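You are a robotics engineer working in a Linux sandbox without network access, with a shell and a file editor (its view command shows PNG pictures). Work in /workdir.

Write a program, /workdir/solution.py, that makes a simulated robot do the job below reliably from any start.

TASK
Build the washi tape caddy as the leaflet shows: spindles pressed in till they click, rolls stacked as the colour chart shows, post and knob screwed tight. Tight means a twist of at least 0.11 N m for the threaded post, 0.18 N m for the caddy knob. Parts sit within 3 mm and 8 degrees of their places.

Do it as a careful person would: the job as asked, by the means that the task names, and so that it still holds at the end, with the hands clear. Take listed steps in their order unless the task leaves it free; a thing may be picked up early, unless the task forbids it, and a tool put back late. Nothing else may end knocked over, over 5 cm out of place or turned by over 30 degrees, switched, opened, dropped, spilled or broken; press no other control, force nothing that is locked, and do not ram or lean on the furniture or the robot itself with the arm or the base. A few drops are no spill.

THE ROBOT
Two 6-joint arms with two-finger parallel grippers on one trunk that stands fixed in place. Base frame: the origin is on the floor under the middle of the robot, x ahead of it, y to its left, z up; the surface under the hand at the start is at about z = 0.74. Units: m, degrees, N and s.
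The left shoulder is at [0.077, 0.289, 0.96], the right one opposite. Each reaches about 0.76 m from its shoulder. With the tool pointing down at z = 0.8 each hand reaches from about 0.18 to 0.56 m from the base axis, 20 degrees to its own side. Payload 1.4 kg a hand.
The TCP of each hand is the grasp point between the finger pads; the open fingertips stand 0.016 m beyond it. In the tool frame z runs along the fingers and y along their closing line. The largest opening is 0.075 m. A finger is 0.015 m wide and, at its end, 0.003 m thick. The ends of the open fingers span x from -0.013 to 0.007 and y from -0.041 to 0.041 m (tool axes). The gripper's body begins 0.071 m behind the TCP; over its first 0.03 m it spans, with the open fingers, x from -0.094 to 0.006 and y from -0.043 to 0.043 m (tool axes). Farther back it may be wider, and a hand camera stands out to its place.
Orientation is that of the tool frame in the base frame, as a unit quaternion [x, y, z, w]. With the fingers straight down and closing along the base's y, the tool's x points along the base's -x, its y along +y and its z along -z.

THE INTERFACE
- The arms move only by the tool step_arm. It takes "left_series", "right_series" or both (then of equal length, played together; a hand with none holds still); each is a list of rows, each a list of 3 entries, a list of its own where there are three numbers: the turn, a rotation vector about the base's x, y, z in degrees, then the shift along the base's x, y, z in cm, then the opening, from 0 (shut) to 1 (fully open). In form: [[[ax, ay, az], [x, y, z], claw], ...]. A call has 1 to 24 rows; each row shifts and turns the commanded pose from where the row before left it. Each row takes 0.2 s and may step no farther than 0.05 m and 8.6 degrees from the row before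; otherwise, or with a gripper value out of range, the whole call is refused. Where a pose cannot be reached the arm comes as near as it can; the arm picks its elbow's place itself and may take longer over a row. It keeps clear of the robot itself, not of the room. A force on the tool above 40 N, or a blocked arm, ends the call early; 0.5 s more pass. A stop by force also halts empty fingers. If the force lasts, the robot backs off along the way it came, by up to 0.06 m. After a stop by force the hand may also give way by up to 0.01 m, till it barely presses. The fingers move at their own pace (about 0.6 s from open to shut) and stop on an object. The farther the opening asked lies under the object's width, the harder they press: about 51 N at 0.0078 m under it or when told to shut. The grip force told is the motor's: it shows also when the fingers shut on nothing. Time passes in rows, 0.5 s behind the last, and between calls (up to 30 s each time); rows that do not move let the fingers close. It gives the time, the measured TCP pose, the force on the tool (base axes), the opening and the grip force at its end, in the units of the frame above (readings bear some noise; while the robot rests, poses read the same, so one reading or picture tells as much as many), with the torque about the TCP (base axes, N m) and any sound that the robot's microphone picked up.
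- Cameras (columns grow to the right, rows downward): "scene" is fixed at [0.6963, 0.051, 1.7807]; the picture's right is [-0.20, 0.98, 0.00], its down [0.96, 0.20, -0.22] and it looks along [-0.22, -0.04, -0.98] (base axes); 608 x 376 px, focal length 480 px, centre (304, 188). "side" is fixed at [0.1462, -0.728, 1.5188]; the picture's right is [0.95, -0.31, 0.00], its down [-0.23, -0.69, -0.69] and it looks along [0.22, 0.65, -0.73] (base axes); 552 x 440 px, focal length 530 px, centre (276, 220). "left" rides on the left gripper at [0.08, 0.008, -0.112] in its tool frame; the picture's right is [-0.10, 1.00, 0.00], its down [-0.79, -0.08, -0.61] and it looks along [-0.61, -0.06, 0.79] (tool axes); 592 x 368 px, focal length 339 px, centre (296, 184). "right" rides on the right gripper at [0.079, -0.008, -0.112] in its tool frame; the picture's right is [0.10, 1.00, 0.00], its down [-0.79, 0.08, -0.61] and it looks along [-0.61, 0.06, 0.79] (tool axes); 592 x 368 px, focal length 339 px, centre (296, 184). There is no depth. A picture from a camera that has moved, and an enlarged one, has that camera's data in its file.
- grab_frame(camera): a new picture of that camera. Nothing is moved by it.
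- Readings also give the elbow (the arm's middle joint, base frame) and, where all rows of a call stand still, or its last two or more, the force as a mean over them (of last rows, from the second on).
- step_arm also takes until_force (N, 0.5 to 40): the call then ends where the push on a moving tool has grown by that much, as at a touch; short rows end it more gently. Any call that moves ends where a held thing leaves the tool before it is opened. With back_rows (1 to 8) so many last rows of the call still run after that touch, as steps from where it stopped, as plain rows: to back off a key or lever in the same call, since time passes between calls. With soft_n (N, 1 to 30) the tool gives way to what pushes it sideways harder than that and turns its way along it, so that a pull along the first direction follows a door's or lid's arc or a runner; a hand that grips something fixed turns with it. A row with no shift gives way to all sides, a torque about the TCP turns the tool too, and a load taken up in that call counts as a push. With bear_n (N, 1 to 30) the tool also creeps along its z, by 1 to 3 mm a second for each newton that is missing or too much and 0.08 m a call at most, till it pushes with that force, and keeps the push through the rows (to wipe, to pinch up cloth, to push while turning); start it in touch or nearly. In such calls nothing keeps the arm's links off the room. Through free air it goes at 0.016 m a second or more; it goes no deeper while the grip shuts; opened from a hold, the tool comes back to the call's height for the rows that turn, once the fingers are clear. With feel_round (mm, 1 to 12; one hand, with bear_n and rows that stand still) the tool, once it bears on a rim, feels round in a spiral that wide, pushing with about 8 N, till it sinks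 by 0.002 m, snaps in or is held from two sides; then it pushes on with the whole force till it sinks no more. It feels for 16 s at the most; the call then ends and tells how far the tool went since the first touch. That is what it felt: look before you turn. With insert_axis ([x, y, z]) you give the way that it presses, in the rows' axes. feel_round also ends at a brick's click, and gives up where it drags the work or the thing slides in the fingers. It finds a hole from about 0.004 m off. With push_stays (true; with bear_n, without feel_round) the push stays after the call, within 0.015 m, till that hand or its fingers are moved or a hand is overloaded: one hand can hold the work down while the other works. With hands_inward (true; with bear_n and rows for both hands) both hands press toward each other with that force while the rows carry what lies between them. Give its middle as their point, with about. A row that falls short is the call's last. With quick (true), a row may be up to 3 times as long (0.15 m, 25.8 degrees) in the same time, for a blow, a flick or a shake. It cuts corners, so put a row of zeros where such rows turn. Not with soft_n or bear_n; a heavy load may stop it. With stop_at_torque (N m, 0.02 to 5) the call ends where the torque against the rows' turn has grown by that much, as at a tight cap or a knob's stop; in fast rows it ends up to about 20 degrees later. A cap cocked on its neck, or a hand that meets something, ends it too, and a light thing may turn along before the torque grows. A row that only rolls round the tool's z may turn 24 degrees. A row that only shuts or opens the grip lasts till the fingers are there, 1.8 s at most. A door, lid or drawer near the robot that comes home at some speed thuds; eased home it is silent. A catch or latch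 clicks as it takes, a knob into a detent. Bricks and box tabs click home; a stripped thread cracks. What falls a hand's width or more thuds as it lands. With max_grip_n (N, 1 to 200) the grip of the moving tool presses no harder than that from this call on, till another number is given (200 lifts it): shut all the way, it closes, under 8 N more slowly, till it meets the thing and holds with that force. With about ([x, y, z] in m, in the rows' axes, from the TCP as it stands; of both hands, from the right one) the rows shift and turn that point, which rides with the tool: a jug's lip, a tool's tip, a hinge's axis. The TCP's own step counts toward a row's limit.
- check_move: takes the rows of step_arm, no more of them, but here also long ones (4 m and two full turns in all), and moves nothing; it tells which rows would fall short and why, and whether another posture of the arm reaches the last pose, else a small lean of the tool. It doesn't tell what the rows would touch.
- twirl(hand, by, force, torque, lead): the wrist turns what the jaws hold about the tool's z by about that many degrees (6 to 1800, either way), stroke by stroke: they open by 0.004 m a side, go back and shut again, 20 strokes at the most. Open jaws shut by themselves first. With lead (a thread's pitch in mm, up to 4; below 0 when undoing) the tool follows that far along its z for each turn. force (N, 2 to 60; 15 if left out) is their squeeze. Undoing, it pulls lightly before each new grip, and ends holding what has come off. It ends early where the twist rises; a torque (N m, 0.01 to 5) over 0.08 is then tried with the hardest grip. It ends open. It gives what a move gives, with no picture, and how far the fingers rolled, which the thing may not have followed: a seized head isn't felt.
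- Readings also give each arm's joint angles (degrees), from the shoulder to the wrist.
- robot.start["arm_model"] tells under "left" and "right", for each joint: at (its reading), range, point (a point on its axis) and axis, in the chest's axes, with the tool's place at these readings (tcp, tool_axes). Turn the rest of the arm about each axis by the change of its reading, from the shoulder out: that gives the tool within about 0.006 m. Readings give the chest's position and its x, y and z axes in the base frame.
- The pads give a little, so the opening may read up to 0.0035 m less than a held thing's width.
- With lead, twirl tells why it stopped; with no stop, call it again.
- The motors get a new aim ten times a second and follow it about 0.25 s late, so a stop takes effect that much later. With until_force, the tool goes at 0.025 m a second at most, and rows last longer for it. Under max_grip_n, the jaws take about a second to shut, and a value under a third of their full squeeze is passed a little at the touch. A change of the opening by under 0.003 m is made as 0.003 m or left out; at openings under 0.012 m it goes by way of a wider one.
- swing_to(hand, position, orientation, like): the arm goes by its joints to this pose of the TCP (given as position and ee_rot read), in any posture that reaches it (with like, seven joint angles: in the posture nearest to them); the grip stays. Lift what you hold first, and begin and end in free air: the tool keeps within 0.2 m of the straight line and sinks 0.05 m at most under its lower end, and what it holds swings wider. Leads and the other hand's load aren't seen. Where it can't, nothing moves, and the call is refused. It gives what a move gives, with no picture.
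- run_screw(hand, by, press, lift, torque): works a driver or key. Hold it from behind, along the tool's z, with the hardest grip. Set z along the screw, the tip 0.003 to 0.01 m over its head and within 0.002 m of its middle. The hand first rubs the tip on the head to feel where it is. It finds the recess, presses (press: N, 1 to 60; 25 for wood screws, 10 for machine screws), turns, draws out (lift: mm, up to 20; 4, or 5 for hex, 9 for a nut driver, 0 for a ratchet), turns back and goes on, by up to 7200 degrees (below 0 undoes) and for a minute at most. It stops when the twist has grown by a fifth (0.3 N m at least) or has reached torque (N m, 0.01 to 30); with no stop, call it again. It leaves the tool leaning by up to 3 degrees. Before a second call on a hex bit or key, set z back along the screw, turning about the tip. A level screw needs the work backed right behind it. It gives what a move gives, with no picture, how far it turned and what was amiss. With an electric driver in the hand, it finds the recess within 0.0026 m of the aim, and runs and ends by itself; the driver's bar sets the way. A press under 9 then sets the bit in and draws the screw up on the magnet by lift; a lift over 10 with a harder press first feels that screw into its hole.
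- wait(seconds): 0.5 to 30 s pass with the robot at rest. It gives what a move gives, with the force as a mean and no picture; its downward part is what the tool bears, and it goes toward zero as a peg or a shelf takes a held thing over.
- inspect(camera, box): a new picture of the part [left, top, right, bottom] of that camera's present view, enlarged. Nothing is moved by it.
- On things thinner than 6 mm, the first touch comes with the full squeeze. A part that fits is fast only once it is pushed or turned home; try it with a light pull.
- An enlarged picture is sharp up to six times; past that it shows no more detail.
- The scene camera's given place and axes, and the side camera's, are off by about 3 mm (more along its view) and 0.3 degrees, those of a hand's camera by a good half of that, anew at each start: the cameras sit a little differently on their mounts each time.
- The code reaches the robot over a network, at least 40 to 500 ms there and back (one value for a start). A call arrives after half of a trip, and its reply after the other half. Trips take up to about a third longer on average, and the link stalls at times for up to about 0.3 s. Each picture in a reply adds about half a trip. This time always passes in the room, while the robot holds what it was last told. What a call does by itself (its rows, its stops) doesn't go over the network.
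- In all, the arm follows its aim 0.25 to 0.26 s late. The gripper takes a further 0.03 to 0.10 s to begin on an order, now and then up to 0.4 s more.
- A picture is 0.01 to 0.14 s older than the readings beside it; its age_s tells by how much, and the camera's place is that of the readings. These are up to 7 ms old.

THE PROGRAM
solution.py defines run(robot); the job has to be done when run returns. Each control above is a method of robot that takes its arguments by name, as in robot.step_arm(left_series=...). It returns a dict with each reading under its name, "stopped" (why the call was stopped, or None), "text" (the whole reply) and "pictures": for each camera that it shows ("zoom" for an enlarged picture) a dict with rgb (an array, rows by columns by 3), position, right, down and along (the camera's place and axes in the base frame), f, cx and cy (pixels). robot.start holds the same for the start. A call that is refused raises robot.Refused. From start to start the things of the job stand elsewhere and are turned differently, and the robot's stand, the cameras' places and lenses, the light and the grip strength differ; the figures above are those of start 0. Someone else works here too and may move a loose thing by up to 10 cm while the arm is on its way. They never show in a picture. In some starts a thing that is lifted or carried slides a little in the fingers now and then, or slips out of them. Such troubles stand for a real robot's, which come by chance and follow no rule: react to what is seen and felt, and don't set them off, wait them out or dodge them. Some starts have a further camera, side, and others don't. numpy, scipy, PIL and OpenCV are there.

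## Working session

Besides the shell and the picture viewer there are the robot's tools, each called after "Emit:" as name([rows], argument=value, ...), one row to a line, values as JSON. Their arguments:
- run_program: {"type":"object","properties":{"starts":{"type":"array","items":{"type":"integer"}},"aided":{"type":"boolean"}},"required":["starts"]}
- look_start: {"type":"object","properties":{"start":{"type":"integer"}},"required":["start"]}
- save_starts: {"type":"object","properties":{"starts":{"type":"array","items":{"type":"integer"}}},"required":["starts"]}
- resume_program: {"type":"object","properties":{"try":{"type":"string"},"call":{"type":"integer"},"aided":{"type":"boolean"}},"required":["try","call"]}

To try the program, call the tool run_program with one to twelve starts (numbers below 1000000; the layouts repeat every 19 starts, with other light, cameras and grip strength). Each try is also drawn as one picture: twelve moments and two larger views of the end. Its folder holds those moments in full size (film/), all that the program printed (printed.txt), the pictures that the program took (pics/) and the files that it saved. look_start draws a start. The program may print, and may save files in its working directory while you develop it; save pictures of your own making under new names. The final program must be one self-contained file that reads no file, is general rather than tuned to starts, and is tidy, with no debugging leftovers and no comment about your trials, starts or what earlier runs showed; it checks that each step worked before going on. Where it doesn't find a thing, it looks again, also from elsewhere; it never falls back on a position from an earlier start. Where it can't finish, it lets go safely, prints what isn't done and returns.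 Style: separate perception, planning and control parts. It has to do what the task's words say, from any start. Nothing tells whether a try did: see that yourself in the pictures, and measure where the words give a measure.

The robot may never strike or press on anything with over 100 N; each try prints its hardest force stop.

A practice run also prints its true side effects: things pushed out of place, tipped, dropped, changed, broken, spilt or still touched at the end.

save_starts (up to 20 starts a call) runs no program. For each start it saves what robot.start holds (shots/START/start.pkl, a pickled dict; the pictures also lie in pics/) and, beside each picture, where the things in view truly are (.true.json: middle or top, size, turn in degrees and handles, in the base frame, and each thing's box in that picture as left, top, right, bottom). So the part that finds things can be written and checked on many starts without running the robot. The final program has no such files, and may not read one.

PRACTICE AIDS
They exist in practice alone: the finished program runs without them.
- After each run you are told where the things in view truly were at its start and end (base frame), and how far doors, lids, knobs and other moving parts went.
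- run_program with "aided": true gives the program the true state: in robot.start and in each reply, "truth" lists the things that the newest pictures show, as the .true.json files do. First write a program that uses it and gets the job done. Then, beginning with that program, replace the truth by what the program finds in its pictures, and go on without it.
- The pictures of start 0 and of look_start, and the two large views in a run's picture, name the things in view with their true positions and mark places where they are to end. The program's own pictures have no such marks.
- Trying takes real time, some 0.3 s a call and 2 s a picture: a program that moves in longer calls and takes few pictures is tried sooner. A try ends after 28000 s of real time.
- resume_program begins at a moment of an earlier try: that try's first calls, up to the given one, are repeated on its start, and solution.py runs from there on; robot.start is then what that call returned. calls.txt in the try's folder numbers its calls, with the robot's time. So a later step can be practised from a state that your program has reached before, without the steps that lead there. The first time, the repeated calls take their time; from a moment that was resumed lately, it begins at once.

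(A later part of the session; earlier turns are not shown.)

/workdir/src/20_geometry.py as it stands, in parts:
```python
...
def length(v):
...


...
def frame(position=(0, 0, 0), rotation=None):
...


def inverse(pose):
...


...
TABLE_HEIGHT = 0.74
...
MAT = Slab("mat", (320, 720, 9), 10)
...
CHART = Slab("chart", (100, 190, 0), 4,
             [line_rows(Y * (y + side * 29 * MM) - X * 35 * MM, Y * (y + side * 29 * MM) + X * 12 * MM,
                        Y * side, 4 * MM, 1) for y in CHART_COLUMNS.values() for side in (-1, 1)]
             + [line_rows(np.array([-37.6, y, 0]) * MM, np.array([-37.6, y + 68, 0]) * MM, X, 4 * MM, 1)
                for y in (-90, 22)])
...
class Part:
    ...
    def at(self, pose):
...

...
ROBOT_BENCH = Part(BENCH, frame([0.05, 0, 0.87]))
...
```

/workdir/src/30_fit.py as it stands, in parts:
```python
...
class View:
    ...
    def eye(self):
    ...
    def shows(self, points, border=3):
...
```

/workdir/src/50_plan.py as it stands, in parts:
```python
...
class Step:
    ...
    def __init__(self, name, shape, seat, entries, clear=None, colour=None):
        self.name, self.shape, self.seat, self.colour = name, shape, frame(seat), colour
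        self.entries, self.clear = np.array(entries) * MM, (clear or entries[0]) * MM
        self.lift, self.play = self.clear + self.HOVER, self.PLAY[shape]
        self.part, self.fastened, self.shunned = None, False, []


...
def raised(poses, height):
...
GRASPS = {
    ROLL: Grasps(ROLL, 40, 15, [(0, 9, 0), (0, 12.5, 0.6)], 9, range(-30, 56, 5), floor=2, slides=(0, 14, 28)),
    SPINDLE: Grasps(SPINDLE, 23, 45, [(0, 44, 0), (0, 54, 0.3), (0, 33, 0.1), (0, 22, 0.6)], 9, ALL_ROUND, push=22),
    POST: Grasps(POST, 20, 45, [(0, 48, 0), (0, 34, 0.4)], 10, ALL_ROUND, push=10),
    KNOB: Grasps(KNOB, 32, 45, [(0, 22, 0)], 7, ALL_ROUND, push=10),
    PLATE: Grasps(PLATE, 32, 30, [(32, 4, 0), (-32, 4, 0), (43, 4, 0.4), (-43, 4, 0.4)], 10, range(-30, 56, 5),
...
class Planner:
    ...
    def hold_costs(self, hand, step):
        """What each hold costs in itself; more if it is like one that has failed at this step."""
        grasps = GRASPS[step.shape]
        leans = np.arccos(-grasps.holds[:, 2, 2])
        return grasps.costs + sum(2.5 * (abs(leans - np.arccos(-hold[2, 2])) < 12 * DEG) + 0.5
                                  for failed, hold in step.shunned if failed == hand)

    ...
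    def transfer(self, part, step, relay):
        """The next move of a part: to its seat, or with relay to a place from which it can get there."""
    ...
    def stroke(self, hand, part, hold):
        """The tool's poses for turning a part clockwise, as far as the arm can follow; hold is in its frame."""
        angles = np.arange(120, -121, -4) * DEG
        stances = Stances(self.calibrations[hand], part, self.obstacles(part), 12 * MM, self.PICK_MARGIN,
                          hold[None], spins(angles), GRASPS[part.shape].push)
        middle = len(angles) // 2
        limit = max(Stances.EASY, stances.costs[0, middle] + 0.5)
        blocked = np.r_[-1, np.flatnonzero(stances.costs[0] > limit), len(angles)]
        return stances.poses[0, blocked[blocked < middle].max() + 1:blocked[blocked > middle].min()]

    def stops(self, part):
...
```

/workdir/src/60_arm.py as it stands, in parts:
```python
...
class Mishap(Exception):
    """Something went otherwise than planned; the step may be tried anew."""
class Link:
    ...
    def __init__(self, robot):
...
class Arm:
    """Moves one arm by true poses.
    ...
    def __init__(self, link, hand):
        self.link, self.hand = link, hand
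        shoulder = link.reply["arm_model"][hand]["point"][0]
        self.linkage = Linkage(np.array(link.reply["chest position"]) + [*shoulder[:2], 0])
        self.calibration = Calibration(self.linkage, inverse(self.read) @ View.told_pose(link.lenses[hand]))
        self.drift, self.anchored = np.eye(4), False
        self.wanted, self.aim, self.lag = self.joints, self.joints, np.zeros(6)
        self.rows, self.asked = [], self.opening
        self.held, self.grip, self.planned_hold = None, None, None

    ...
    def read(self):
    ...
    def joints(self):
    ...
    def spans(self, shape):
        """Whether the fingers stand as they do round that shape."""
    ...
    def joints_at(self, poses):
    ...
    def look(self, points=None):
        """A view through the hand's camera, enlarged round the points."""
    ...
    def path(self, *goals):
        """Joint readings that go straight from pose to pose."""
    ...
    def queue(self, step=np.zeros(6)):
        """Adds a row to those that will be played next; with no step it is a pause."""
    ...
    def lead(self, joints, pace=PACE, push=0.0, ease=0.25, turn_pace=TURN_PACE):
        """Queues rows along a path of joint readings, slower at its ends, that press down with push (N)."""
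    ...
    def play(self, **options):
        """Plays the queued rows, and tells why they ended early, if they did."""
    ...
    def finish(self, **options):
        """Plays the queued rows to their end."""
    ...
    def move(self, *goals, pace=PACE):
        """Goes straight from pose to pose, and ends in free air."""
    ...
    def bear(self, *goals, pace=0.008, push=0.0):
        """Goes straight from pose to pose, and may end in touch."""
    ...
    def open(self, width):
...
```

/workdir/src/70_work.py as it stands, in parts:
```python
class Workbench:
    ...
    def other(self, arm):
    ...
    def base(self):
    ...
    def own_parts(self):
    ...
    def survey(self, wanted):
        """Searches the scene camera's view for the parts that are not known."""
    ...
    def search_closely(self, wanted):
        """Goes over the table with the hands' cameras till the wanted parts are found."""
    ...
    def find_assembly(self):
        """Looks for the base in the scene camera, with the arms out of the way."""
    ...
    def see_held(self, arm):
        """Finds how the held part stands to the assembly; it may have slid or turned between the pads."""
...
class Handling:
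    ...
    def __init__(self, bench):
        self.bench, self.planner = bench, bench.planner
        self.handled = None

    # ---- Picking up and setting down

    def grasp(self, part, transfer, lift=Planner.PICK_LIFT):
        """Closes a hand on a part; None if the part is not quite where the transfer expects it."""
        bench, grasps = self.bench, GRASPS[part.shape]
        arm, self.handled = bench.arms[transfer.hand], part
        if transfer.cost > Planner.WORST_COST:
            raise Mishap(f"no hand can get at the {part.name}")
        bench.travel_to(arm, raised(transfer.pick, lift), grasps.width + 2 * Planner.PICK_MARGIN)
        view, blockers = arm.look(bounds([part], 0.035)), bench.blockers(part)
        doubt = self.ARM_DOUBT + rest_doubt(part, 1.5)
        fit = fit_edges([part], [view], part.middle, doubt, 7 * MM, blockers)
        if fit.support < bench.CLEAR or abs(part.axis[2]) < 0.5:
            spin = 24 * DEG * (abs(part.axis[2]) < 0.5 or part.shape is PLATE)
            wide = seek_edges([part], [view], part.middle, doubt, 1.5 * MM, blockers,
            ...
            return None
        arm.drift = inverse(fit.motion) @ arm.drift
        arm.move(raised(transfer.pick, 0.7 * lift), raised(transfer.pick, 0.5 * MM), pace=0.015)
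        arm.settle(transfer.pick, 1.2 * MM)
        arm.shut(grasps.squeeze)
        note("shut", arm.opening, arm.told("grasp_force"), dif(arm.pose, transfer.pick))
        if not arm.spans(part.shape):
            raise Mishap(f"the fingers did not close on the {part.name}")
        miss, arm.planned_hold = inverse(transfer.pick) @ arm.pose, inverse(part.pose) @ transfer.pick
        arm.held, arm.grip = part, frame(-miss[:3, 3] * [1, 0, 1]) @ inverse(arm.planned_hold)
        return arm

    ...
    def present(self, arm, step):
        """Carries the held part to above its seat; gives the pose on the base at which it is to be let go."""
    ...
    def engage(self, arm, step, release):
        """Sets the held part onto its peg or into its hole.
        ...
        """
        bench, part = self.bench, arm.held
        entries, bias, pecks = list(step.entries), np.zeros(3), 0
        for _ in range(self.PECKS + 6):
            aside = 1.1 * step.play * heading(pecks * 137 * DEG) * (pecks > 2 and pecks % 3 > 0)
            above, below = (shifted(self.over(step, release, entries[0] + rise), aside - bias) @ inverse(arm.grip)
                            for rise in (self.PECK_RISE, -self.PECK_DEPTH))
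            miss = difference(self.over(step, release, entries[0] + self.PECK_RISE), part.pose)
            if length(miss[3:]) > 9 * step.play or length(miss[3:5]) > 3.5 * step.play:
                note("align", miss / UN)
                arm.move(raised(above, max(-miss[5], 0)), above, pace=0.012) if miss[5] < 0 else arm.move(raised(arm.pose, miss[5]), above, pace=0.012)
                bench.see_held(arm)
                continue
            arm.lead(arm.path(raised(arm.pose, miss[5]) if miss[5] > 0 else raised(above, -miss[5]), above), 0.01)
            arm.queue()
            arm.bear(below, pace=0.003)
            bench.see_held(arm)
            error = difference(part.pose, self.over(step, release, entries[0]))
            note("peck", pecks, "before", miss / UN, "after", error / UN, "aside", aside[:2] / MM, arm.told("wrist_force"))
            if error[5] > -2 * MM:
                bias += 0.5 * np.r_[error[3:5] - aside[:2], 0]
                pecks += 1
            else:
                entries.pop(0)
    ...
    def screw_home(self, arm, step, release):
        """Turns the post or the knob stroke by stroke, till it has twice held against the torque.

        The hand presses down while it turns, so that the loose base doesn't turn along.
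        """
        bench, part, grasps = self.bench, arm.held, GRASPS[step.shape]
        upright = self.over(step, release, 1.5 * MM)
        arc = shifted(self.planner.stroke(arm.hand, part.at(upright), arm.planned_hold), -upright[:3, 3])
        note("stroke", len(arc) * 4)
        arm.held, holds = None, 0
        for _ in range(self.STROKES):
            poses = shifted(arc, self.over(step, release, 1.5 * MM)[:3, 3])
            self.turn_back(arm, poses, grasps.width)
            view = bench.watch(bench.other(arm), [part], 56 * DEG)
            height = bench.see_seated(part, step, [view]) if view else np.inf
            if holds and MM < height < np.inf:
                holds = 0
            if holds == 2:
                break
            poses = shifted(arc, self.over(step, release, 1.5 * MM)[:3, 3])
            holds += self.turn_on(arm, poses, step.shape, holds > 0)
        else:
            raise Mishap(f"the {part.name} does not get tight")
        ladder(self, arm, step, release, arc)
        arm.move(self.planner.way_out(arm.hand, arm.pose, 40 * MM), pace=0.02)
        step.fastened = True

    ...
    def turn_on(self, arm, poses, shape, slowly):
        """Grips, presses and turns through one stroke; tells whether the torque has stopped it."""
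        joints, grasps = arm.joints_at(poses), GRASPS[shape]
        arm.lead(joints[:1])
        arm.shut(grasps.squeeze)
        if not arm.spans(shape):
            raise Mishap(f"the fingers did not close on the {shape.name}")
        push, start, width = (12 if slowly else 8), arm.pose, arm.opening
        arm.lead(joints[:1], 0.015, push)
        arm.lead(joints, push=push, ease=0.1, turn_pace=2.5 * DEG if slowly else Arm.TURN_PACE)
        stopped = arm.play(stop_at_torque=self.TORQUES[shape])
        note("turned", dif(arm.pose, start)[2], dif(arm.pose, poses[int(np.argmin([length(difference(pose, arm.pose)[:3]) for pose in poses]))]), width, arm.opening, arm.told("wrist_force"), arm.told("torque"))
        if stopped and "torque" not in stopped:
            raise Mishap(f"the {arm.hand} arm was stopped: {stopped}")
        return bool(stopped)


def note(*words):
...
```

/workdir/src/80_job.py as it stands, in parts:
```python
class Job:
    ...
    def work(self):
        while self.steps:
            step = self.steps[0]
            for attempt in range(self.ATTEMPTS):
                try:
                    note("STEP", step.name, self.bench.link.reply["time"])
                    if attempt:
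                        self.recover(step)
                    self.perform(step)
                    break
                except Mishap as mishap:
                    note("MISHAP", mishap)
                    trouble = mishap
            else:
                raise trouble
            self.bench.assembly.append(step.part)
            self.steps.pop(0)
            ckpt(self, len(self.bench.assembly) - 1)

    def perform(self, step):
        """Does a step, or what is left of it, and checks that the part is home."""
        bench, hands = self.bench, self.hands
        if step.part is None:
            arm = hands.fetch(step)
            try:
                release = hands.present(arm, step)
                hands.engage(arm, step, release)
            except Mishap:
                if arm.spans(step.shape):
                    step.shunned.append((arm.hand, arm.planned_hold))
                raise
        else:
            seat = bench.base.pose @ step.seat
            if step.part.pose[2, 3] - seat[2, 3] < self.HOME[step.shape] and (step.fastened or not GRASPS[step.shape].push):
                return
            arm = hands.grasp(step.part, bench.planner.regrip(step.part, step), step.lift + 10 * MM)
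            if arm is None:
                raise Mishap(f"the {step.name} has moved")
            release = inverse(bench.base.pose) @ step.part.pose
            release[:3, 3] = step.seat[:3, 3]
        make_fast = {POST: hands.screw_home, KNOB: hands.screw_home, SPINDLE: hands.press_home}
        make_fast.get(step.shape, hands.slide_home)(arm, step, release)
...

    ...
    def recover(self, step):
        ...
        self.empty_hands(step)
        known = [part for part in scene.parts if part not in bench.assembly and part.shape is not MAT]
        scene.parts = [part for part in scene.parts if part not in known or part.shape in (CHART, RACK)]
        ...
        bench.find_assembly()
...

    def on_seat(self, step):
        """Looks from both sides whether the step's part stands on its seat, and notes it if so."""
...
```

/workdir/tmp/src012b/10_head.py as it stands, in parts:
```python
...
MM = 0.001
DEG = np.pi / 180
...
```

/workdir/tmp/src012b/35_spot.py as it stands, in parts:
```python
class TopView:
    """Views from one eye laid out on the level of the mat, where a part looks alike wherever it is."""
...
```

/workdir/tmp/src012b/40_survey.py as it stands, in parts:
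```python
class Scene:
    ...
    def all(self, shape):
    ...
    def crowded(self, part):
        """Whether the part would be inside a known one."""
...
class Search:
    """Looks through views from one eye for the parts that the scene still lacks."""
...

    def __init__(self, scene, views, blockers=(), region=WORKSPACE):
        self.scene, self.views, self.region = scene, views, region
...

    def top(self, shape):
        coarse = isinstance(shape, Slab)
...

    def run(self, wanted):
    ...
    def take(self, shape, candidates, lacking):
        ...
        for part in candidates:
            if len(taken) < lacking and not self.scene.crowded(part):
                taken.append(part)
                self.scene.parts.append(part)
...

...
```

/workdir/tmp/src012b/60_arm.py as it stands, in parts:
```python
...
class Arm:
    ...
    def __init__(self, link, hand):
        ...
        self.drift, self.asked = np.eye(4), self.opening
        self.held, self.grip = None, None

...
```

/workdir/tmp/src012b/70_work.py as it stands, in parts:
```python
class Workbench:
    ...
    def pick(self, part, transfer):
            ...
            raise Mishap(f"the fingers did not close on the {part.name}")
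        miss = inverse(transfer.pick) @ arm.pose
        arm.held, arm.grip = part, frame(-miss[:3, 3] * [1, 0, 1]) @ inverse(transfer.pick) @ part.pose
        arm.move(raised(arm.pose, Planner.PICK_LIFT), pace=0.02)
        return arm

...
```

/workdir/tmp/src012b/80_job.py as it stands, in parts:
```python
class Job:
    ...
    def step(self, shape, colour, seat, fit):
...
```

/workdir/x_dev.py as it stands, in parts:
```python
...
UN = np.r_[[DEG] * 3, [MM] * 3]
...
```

```bash
cd /workdir && python3 - <<'E'
p='src/70_work.py'; s=open(p).read()
old=s[s.index('            if length(miss[3:]) > 9 * step.play'):s.index('            arm.queue()\n            arm.bear(below')]
new='''            corner = raised(arm.pose, miss[5]) if miss[5] > 0 else raised(above, -miss[5])
            if length(miss[3:]) > 9 * step.play or length(miss[3:5]) > 3.5 * step.play:
                note("align", miss / UN)
                arm.move(corner, above, pace=0.012)
                bench.see_held(arm)
                continue
            arm.lead(arm.path(corner, above), 0.01)
'''
s=s.replace(old,new)
old=s[s.index('        joints, grasps = arm.joints_at(poses), GRASPS[shape]'):s.index('        stopped = arm.play(stop_at_torque')]
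new='''        joints, push = arm.joints_at(poses[:13] if slowly else poses), 12 if slowly else 8
        arm.lead(joints[:1])
        arm.asked = 0.0
        arm.queue()
        arm.lead(joints[:1], 0.015, push)
        arm.finish(max_grip_n=GRASPS[shape].squeeze)
        if not arm.spans(shape):
            raise Mishap(f"the fingers did not close on the {shape.name}")
        start, width = arm.pose, arm.opening
        arm.lead(joints, push=push, ease=0.1, turn_pace=2.5 * DEG if slowly else Arm.TURN_PACE)
'''
s=s.replace(old,new)
s=s.replace('''        self.handled = None

''','''        self.handled, self.last_hold = None, None

''',1)
s=s.replace('''        arm, self.handled = bench.arms[transfer.hand], part
''','''        arm, hold = bench.arms[transfer.hand], inverse(part.pose) @ transfer.pick
        self.handled, self.last_hold = part, (arm.hand, hold)
''')
s=s.replace('''        miss, arm.planned_hold = inverse(transfer.pick) @ arm.pose, inverse(part.pose) @ transfer.pick
        arm.held, arm.grip = part, frame(-miss[:3, 3] * [1, 0, 1]) @ inverse(arm.planned_hold)
''','''        miss = inverse(transfer.pick) @ arm.pose
        arm.held, arm.grip = part, frame(-miss[:3, 3] * [1, 0, 1]) @ inverse(hold)
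''')
s=s.replace('part.at(upright), arm.planned_hold)','part.at(upright), self.last_hold[1])')
open(p,'w').write(s)

p='src/60_arm.py'; s=open(p).read()
s=s.replace('self.held, self.grip, self.planned_hold = None, None, None','self.held, self.grip = None, None')
open(p,'w').write(s)

p='src/50_plan.py'; s=open(p).read()
s=s.replace('''more if it is like one that has failed at this step."""''','''more if it is like one that has failed again at this step."""''')
s=s.replace('for failed, hold in step.shunned if failed == hand)','for failed, hold in step.failures[1:] if failed == hand)')
s=s.replace('self.part, self.fastened, self.shunned = None, False, []','self.part, self.fastened, self.failures = None, False, []')
s=s.replace('''        return stances.poses[0, blocked[blocked < middle].max() + 1:blocked[blocked > middle].min()]
''','''        poses = stances.poses[0, blocked[blocked < middle].max() + 1:blocked[blocked > middle].min()]
        spare = max(len(poses) - 42, 0) // 2
        return poses[spare:len(poses) - spare]
''')
open(p,'w').write(s)

p='src/80_job.py'; s=open(p).read()
old=s[s.index('            try:\n                release = hands.present'):s.index('        else:\n            seat = bench.base.pose @ step.seat')]
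s=s.replace(old,'''            release = hands.present(arm, step)
            hands.engage(arm, step, release)
''')
s=s.replace('''                    trouble = mishap
''','''                    trouble = mishap
                    step.failures += [self.hands.last_hold] * (self.hands.last_hold is not None)
''')
old=s[s.index('        known = [part for part in scene.parts if part not in bench.assembly and part.shape is not MAT]'):s.index('    def on_seat')]
new='''        scene.parts = [part for part in scene.parts if part in bench.assembly or part is not self.hands.handled]
        bench.find_assembly()
        if step.part and self.on_seat(step):
            return
        loose = [part for part in scene.parts if part not in bench.assembly and part.shape not in (MAT, CHART)]
        scene.parts = [part for part in scene.parts if part not in loose]
        views = bench.survey(Search.USUAL)
        Search.restore(scene, loose)
        wanted = [kind for kind in Search.USUAL + Search.FALLEN if kind[0] is step.shape]
        if self.lacks(step):
            Search(scene, views, bench.own_parts(), phantoms=bench.phantoms).run(wanted)
        if self.lacks(step) and not self.on_seat(step):
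            bench.search_closely(wanted)

    def lacks(self, step):
        """Whether fewer parts of the step's kind are known than the steps that are left need."""
        needed = [other for other in self.steps if (other.shape, other.colour) == (step.shape, step.colour)]
        return len(self.bench.loose(step)) < len(needed)

'''
s=s.replace(old,new)
open(p,'w').write(s)

p='src/40_survey.py'; s=open(p).read()
old=s[s.index('    def __init__(self, scene, views, blockers=(), region=WORKSPACE):'):s.index('    def top(self, shape):')]
new='''    def __init__(self, scene, views, blockers=(), region=WORKSPACE, phantoms=()):
        """phantoms are parts that once seemed to be there, and weren't at a closer look."""
        self.scene, self.views, self.region, self.phantoms = scene, views, region, phantoms
        self.blockers = [ROBOT_BENCH, *blockers]
        self.nearness = float(np.clip(views[0].eye[2] - TABLE_HEIGHT, 0.45, 1.0))
        self.tops = {}

    @classmethod
    def within_sight(cls, scene, view, gripper):
        """A search of as much of the table as a hand's camera shows well."""
        grid = np.array([(x, y, TopView.LEVEL) for x, y in itertools.product(
            *(np.arange(low, high, 0.02) for low, high in zip(*cls.WORKSPACE)))])
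        shown = grid[view.shows(grid) & (np.linalg.norm(grid - view.eye, axis=1) < 0.52), :2]
        return cls(scene, [view], [gripper], (shown.min(0), shown.max(0) + 0.02) if len(shown) else cls.WORKSPACE)

    @staticmethod
    def lacks(scene, wanted):
        return any(len(scene.all(shape)) < count for shape, count, *_ in wanted)

    @classmethod
    def restore(cls, scene, parts):
        """Takes back known parts that a search has neither found nor ruled out: they may be hidden."""
        for part in parts:
            most = 1 if part.colour else next(count for shape, count, *_ in cls.USUAL if shape is part.shape)
            if sum(other.name == part.name for other in scene.parts) < most and not scene.crowded(part):
                scene.parts.append(part)

'''
s=s.replace(old,new)
s=s.replace('''            if len(taken) < lacking and not self.scene.crowded(part):
''','''            ruled_out = any(other.shape is shape and length(other.middle - part.middle) < 10 * MM for other in self.phantoms)
            if len(taken) < lacking and not ruled_out and not self.scene.crowded(part):
''')
open(p,'w').write(s)
E
cat t_cal.py | head -50
```

```text
from t_spot import *
import sys
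def calibrate(i,n=7,verbose=True):
    st,V,log=survey_views(i); sc=load_map(i); out={}
    for h,g in zip(HANDS,(1,-1)):
        nom=inverse(read_pose(st,h))@View(st['pictures'][h]).pose
        C=Calibration(Linkage([.06,.3*g,.96]),nom); line=f'{i}{h[0]} '; errs=[]; views=[]; t=time.time()
        for k,(hh,r,pic) in enumerate([x for x in log if x[0]==h]):
            C.see_fingers(pic,r[h+'_grip_width']) if k<n else 0; read=View(pic).pose@inverse(nom); tool=C.true(read); v=View(pic,tool@C.camera); d=C.doubt(read)
            cam,f=locate_camera(sc.parts,v,[Gripper(tool,r[h+'_grip_width']),ROBOT_BENCH],d>1.0*DEG)
            if f.support<.45 and d<=DEG: cam,f=locate_camera(sc.parts,v,[Gripper(tool,r[h+'_grip_width']),ROBOT_BENCH],True)
            e=difference(cam@inverse(C.camera),tool)
            line+=f'{"w" if d>DEG else ""}{f.support:.2f} '
            if k>=n: errs.append(e)
            elif f.support>.45: C.learn(read,cam,f)
            views.append((read,pic,r[h+'_grip_width'],cam,f))
        if verbose: print(line,f'{time.time()-t:.0f}s test deg',np.linalg.norm(np.array(errs)[:,:3],axis=1).__truediv__(DEG).round(2),'mm',(np.linalg.norm(np.array(errs)[:,3:],axis=1)/MM).round(1),'mount',(C.values[15:]/MM).round(1),'off',(C.offsets/DEG).round(0))
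        out[h]=(C.values,nom,views)
    return out
if __name__=='__main__':
    R={i:calibrate(i) for i in range(10)}
    for i in R:
        for h in HANDS: R[i][h]=(R[i][h][0],R[i][h][1],[(a,None,c,d,(f.motion,f.pivot,f.covariance,f.support,f.seen)) for a,b,c,d,f in R[i][h][2]])
    pickle.dump(R,open('tmp/cal.pkl','wb'))
```

```bash
cd /workdir && ls -la . src && wc -l src/* && cat build.sh
```

```text
.:
total 264
drwxr-xr-x  8 agent agent   4096 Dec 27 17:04 .
drwxr-xr-x 22 root  root    4096 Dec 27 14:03 ..
-rwxr-xr-x  1 agent agent    135 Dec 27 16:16 build.sh
-rw-r--r--  1 agent agent   2177 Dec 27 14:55 calib1.py
-rw-r--r--  1 agent agent   2494 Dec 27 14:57 calib2.py
-rw-r--r--  1 agent agent   2078 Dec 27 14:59 calib3.py
-rw-r--r--  1 agent agent   2054 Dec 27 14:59 calib4.py
-rw-r--r--  1 agent agent   1024 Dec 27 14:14 dev.py
-rw-r--r--  1 agent agent   2176 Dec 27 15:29 devlib.py
-rw-r--r--  1 agent agent   1437 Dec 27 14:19 e2.py
-rw-r--r--  1 agent agent   1845 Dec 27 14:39 e3.py
-rw-r--r--  1 agent agent   1757 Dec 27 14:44 e4.py
-rw-r--r--  1 agent agent   2547 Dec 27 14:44 lib0.py
-rw-r--r--  1 agent agent    988 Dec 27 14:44 meas.py
-rw-r--r--  1 agent agent   4289 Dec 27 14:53 measure2.py
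-rw-r--r--  1 agent agent   4046 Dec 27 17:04 mock.py
-rw-r--r--  1 agent agent    577 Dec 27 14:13 mont.py
drwxr-xr-x  2 agent agent   4096 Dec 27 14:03 pics
-rw-r--r--  1 agent agent   2145 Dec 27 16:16 replay.py
drwxr-xr-x 33 agent agent   4096 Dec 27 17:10 runs
drwxr-xr-x 21 agent agent   4096 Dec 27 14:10 shots
-rw-r--r--  1 agent agent 104880 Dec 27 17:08 solution.py
drwxr-xr-x  2 agent agent   4096 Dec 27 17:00 src
drwxr-xr-x  3 agent agent   4096 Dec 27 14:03 start0
-rw-r--r--  1 agent agent   1634 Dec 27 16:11 t_cal.py
-rw-r--r--  1 agent agent   2553 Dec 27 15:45 t_cal2.py
-rw-r--r--  1 agent agent    904 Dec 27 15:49 t_cal3.py
-rw-r--r--  1 agent agent   2728 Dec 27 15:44 t_fing.py
-rw-r--r--  1 agent agent   1544 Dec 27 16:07 t_plan.py
-rw-r--r--  1 agent agent    368 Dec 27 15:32 t_show.py
-rw-r--r--  1 agent agent   1215 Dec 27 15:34 t_spot.py
-rw-r--r--  1 agent agent   1362 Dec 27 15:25 t_spot2.py
drwxr-xr-x  5 agent agent   4096 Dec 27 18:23 tmp
-rw-r--r--  1 agent agent   1256 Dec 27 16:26 x_1.py
-rw-r--r--  1 agent agent   1058 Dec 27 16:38 x_2.py
-rw-r--r--  1 agent agent   2265 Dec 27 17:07 x_3.py
-rw-r--r--  1 agent agent   2991 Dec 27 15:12 x_collect.py
-rw-r--r--  1 agent agent   2764 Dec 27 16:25 x_dev.py
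-rw-r--r--  1 agent agent   1864 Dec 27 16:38 x_lib.py

src:
total 152
drwxr-xr-x 2 agent agent  4096 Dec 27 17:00 .
drwxr-xr-x 8 agent agent  4096 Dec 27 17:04 ..
-rw-r--r-- 1 agent agent   702 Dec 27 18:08 10_head.py
-rw-r--r-- 1 agent agent 19594 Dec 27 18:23 20_geometry.py
-rw-r--r-- 1 agent agent  4798 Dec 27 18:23 25_linkage.py
-rw-r--r-- 1 agent agent 13590 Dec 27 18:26 30_fit.py
-rw-r--r-- 1 agent agent  6367 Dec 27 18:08 35_spot.py
-rw-r--r-- 1 agent agent 13406 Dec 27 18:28 40_survey.py
-rw-r--r-- 1 agent agent  5480 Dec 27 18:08 45_calibrate.py
-rw-r--r-- 1 agent agent 20067 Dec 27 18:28 50_plan.py
-rw-r--r-- 1 agent agent  8889 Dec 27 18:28 60_arm.py
-rw-r--r-- 1 agent agent 21901 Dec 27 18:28 70_work.py
-rw-r--r-- 1 agent agent  6616 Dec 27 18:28 80_job.py
    24 src/10_head.py
   459 src/20_geometry.py
    87 src/25_linkage.py
   276 src/30_fit.py
   110 src/35_spot.py
   250 src/40_survey.py
   104 src/45_calibrate.py
   357 src/50_plan.py
   199 src/60_arm.py
   439 src/70_work.py
   137 src/80_job.py
  2442 total
#!/bin/bash
cd /workdir; if [ $# -gt 0 ]; then cat src/[0-9]*.py x_dev.py "$@" > solution.py; else cat src/[0-9]*.py > solution.py; fi
```

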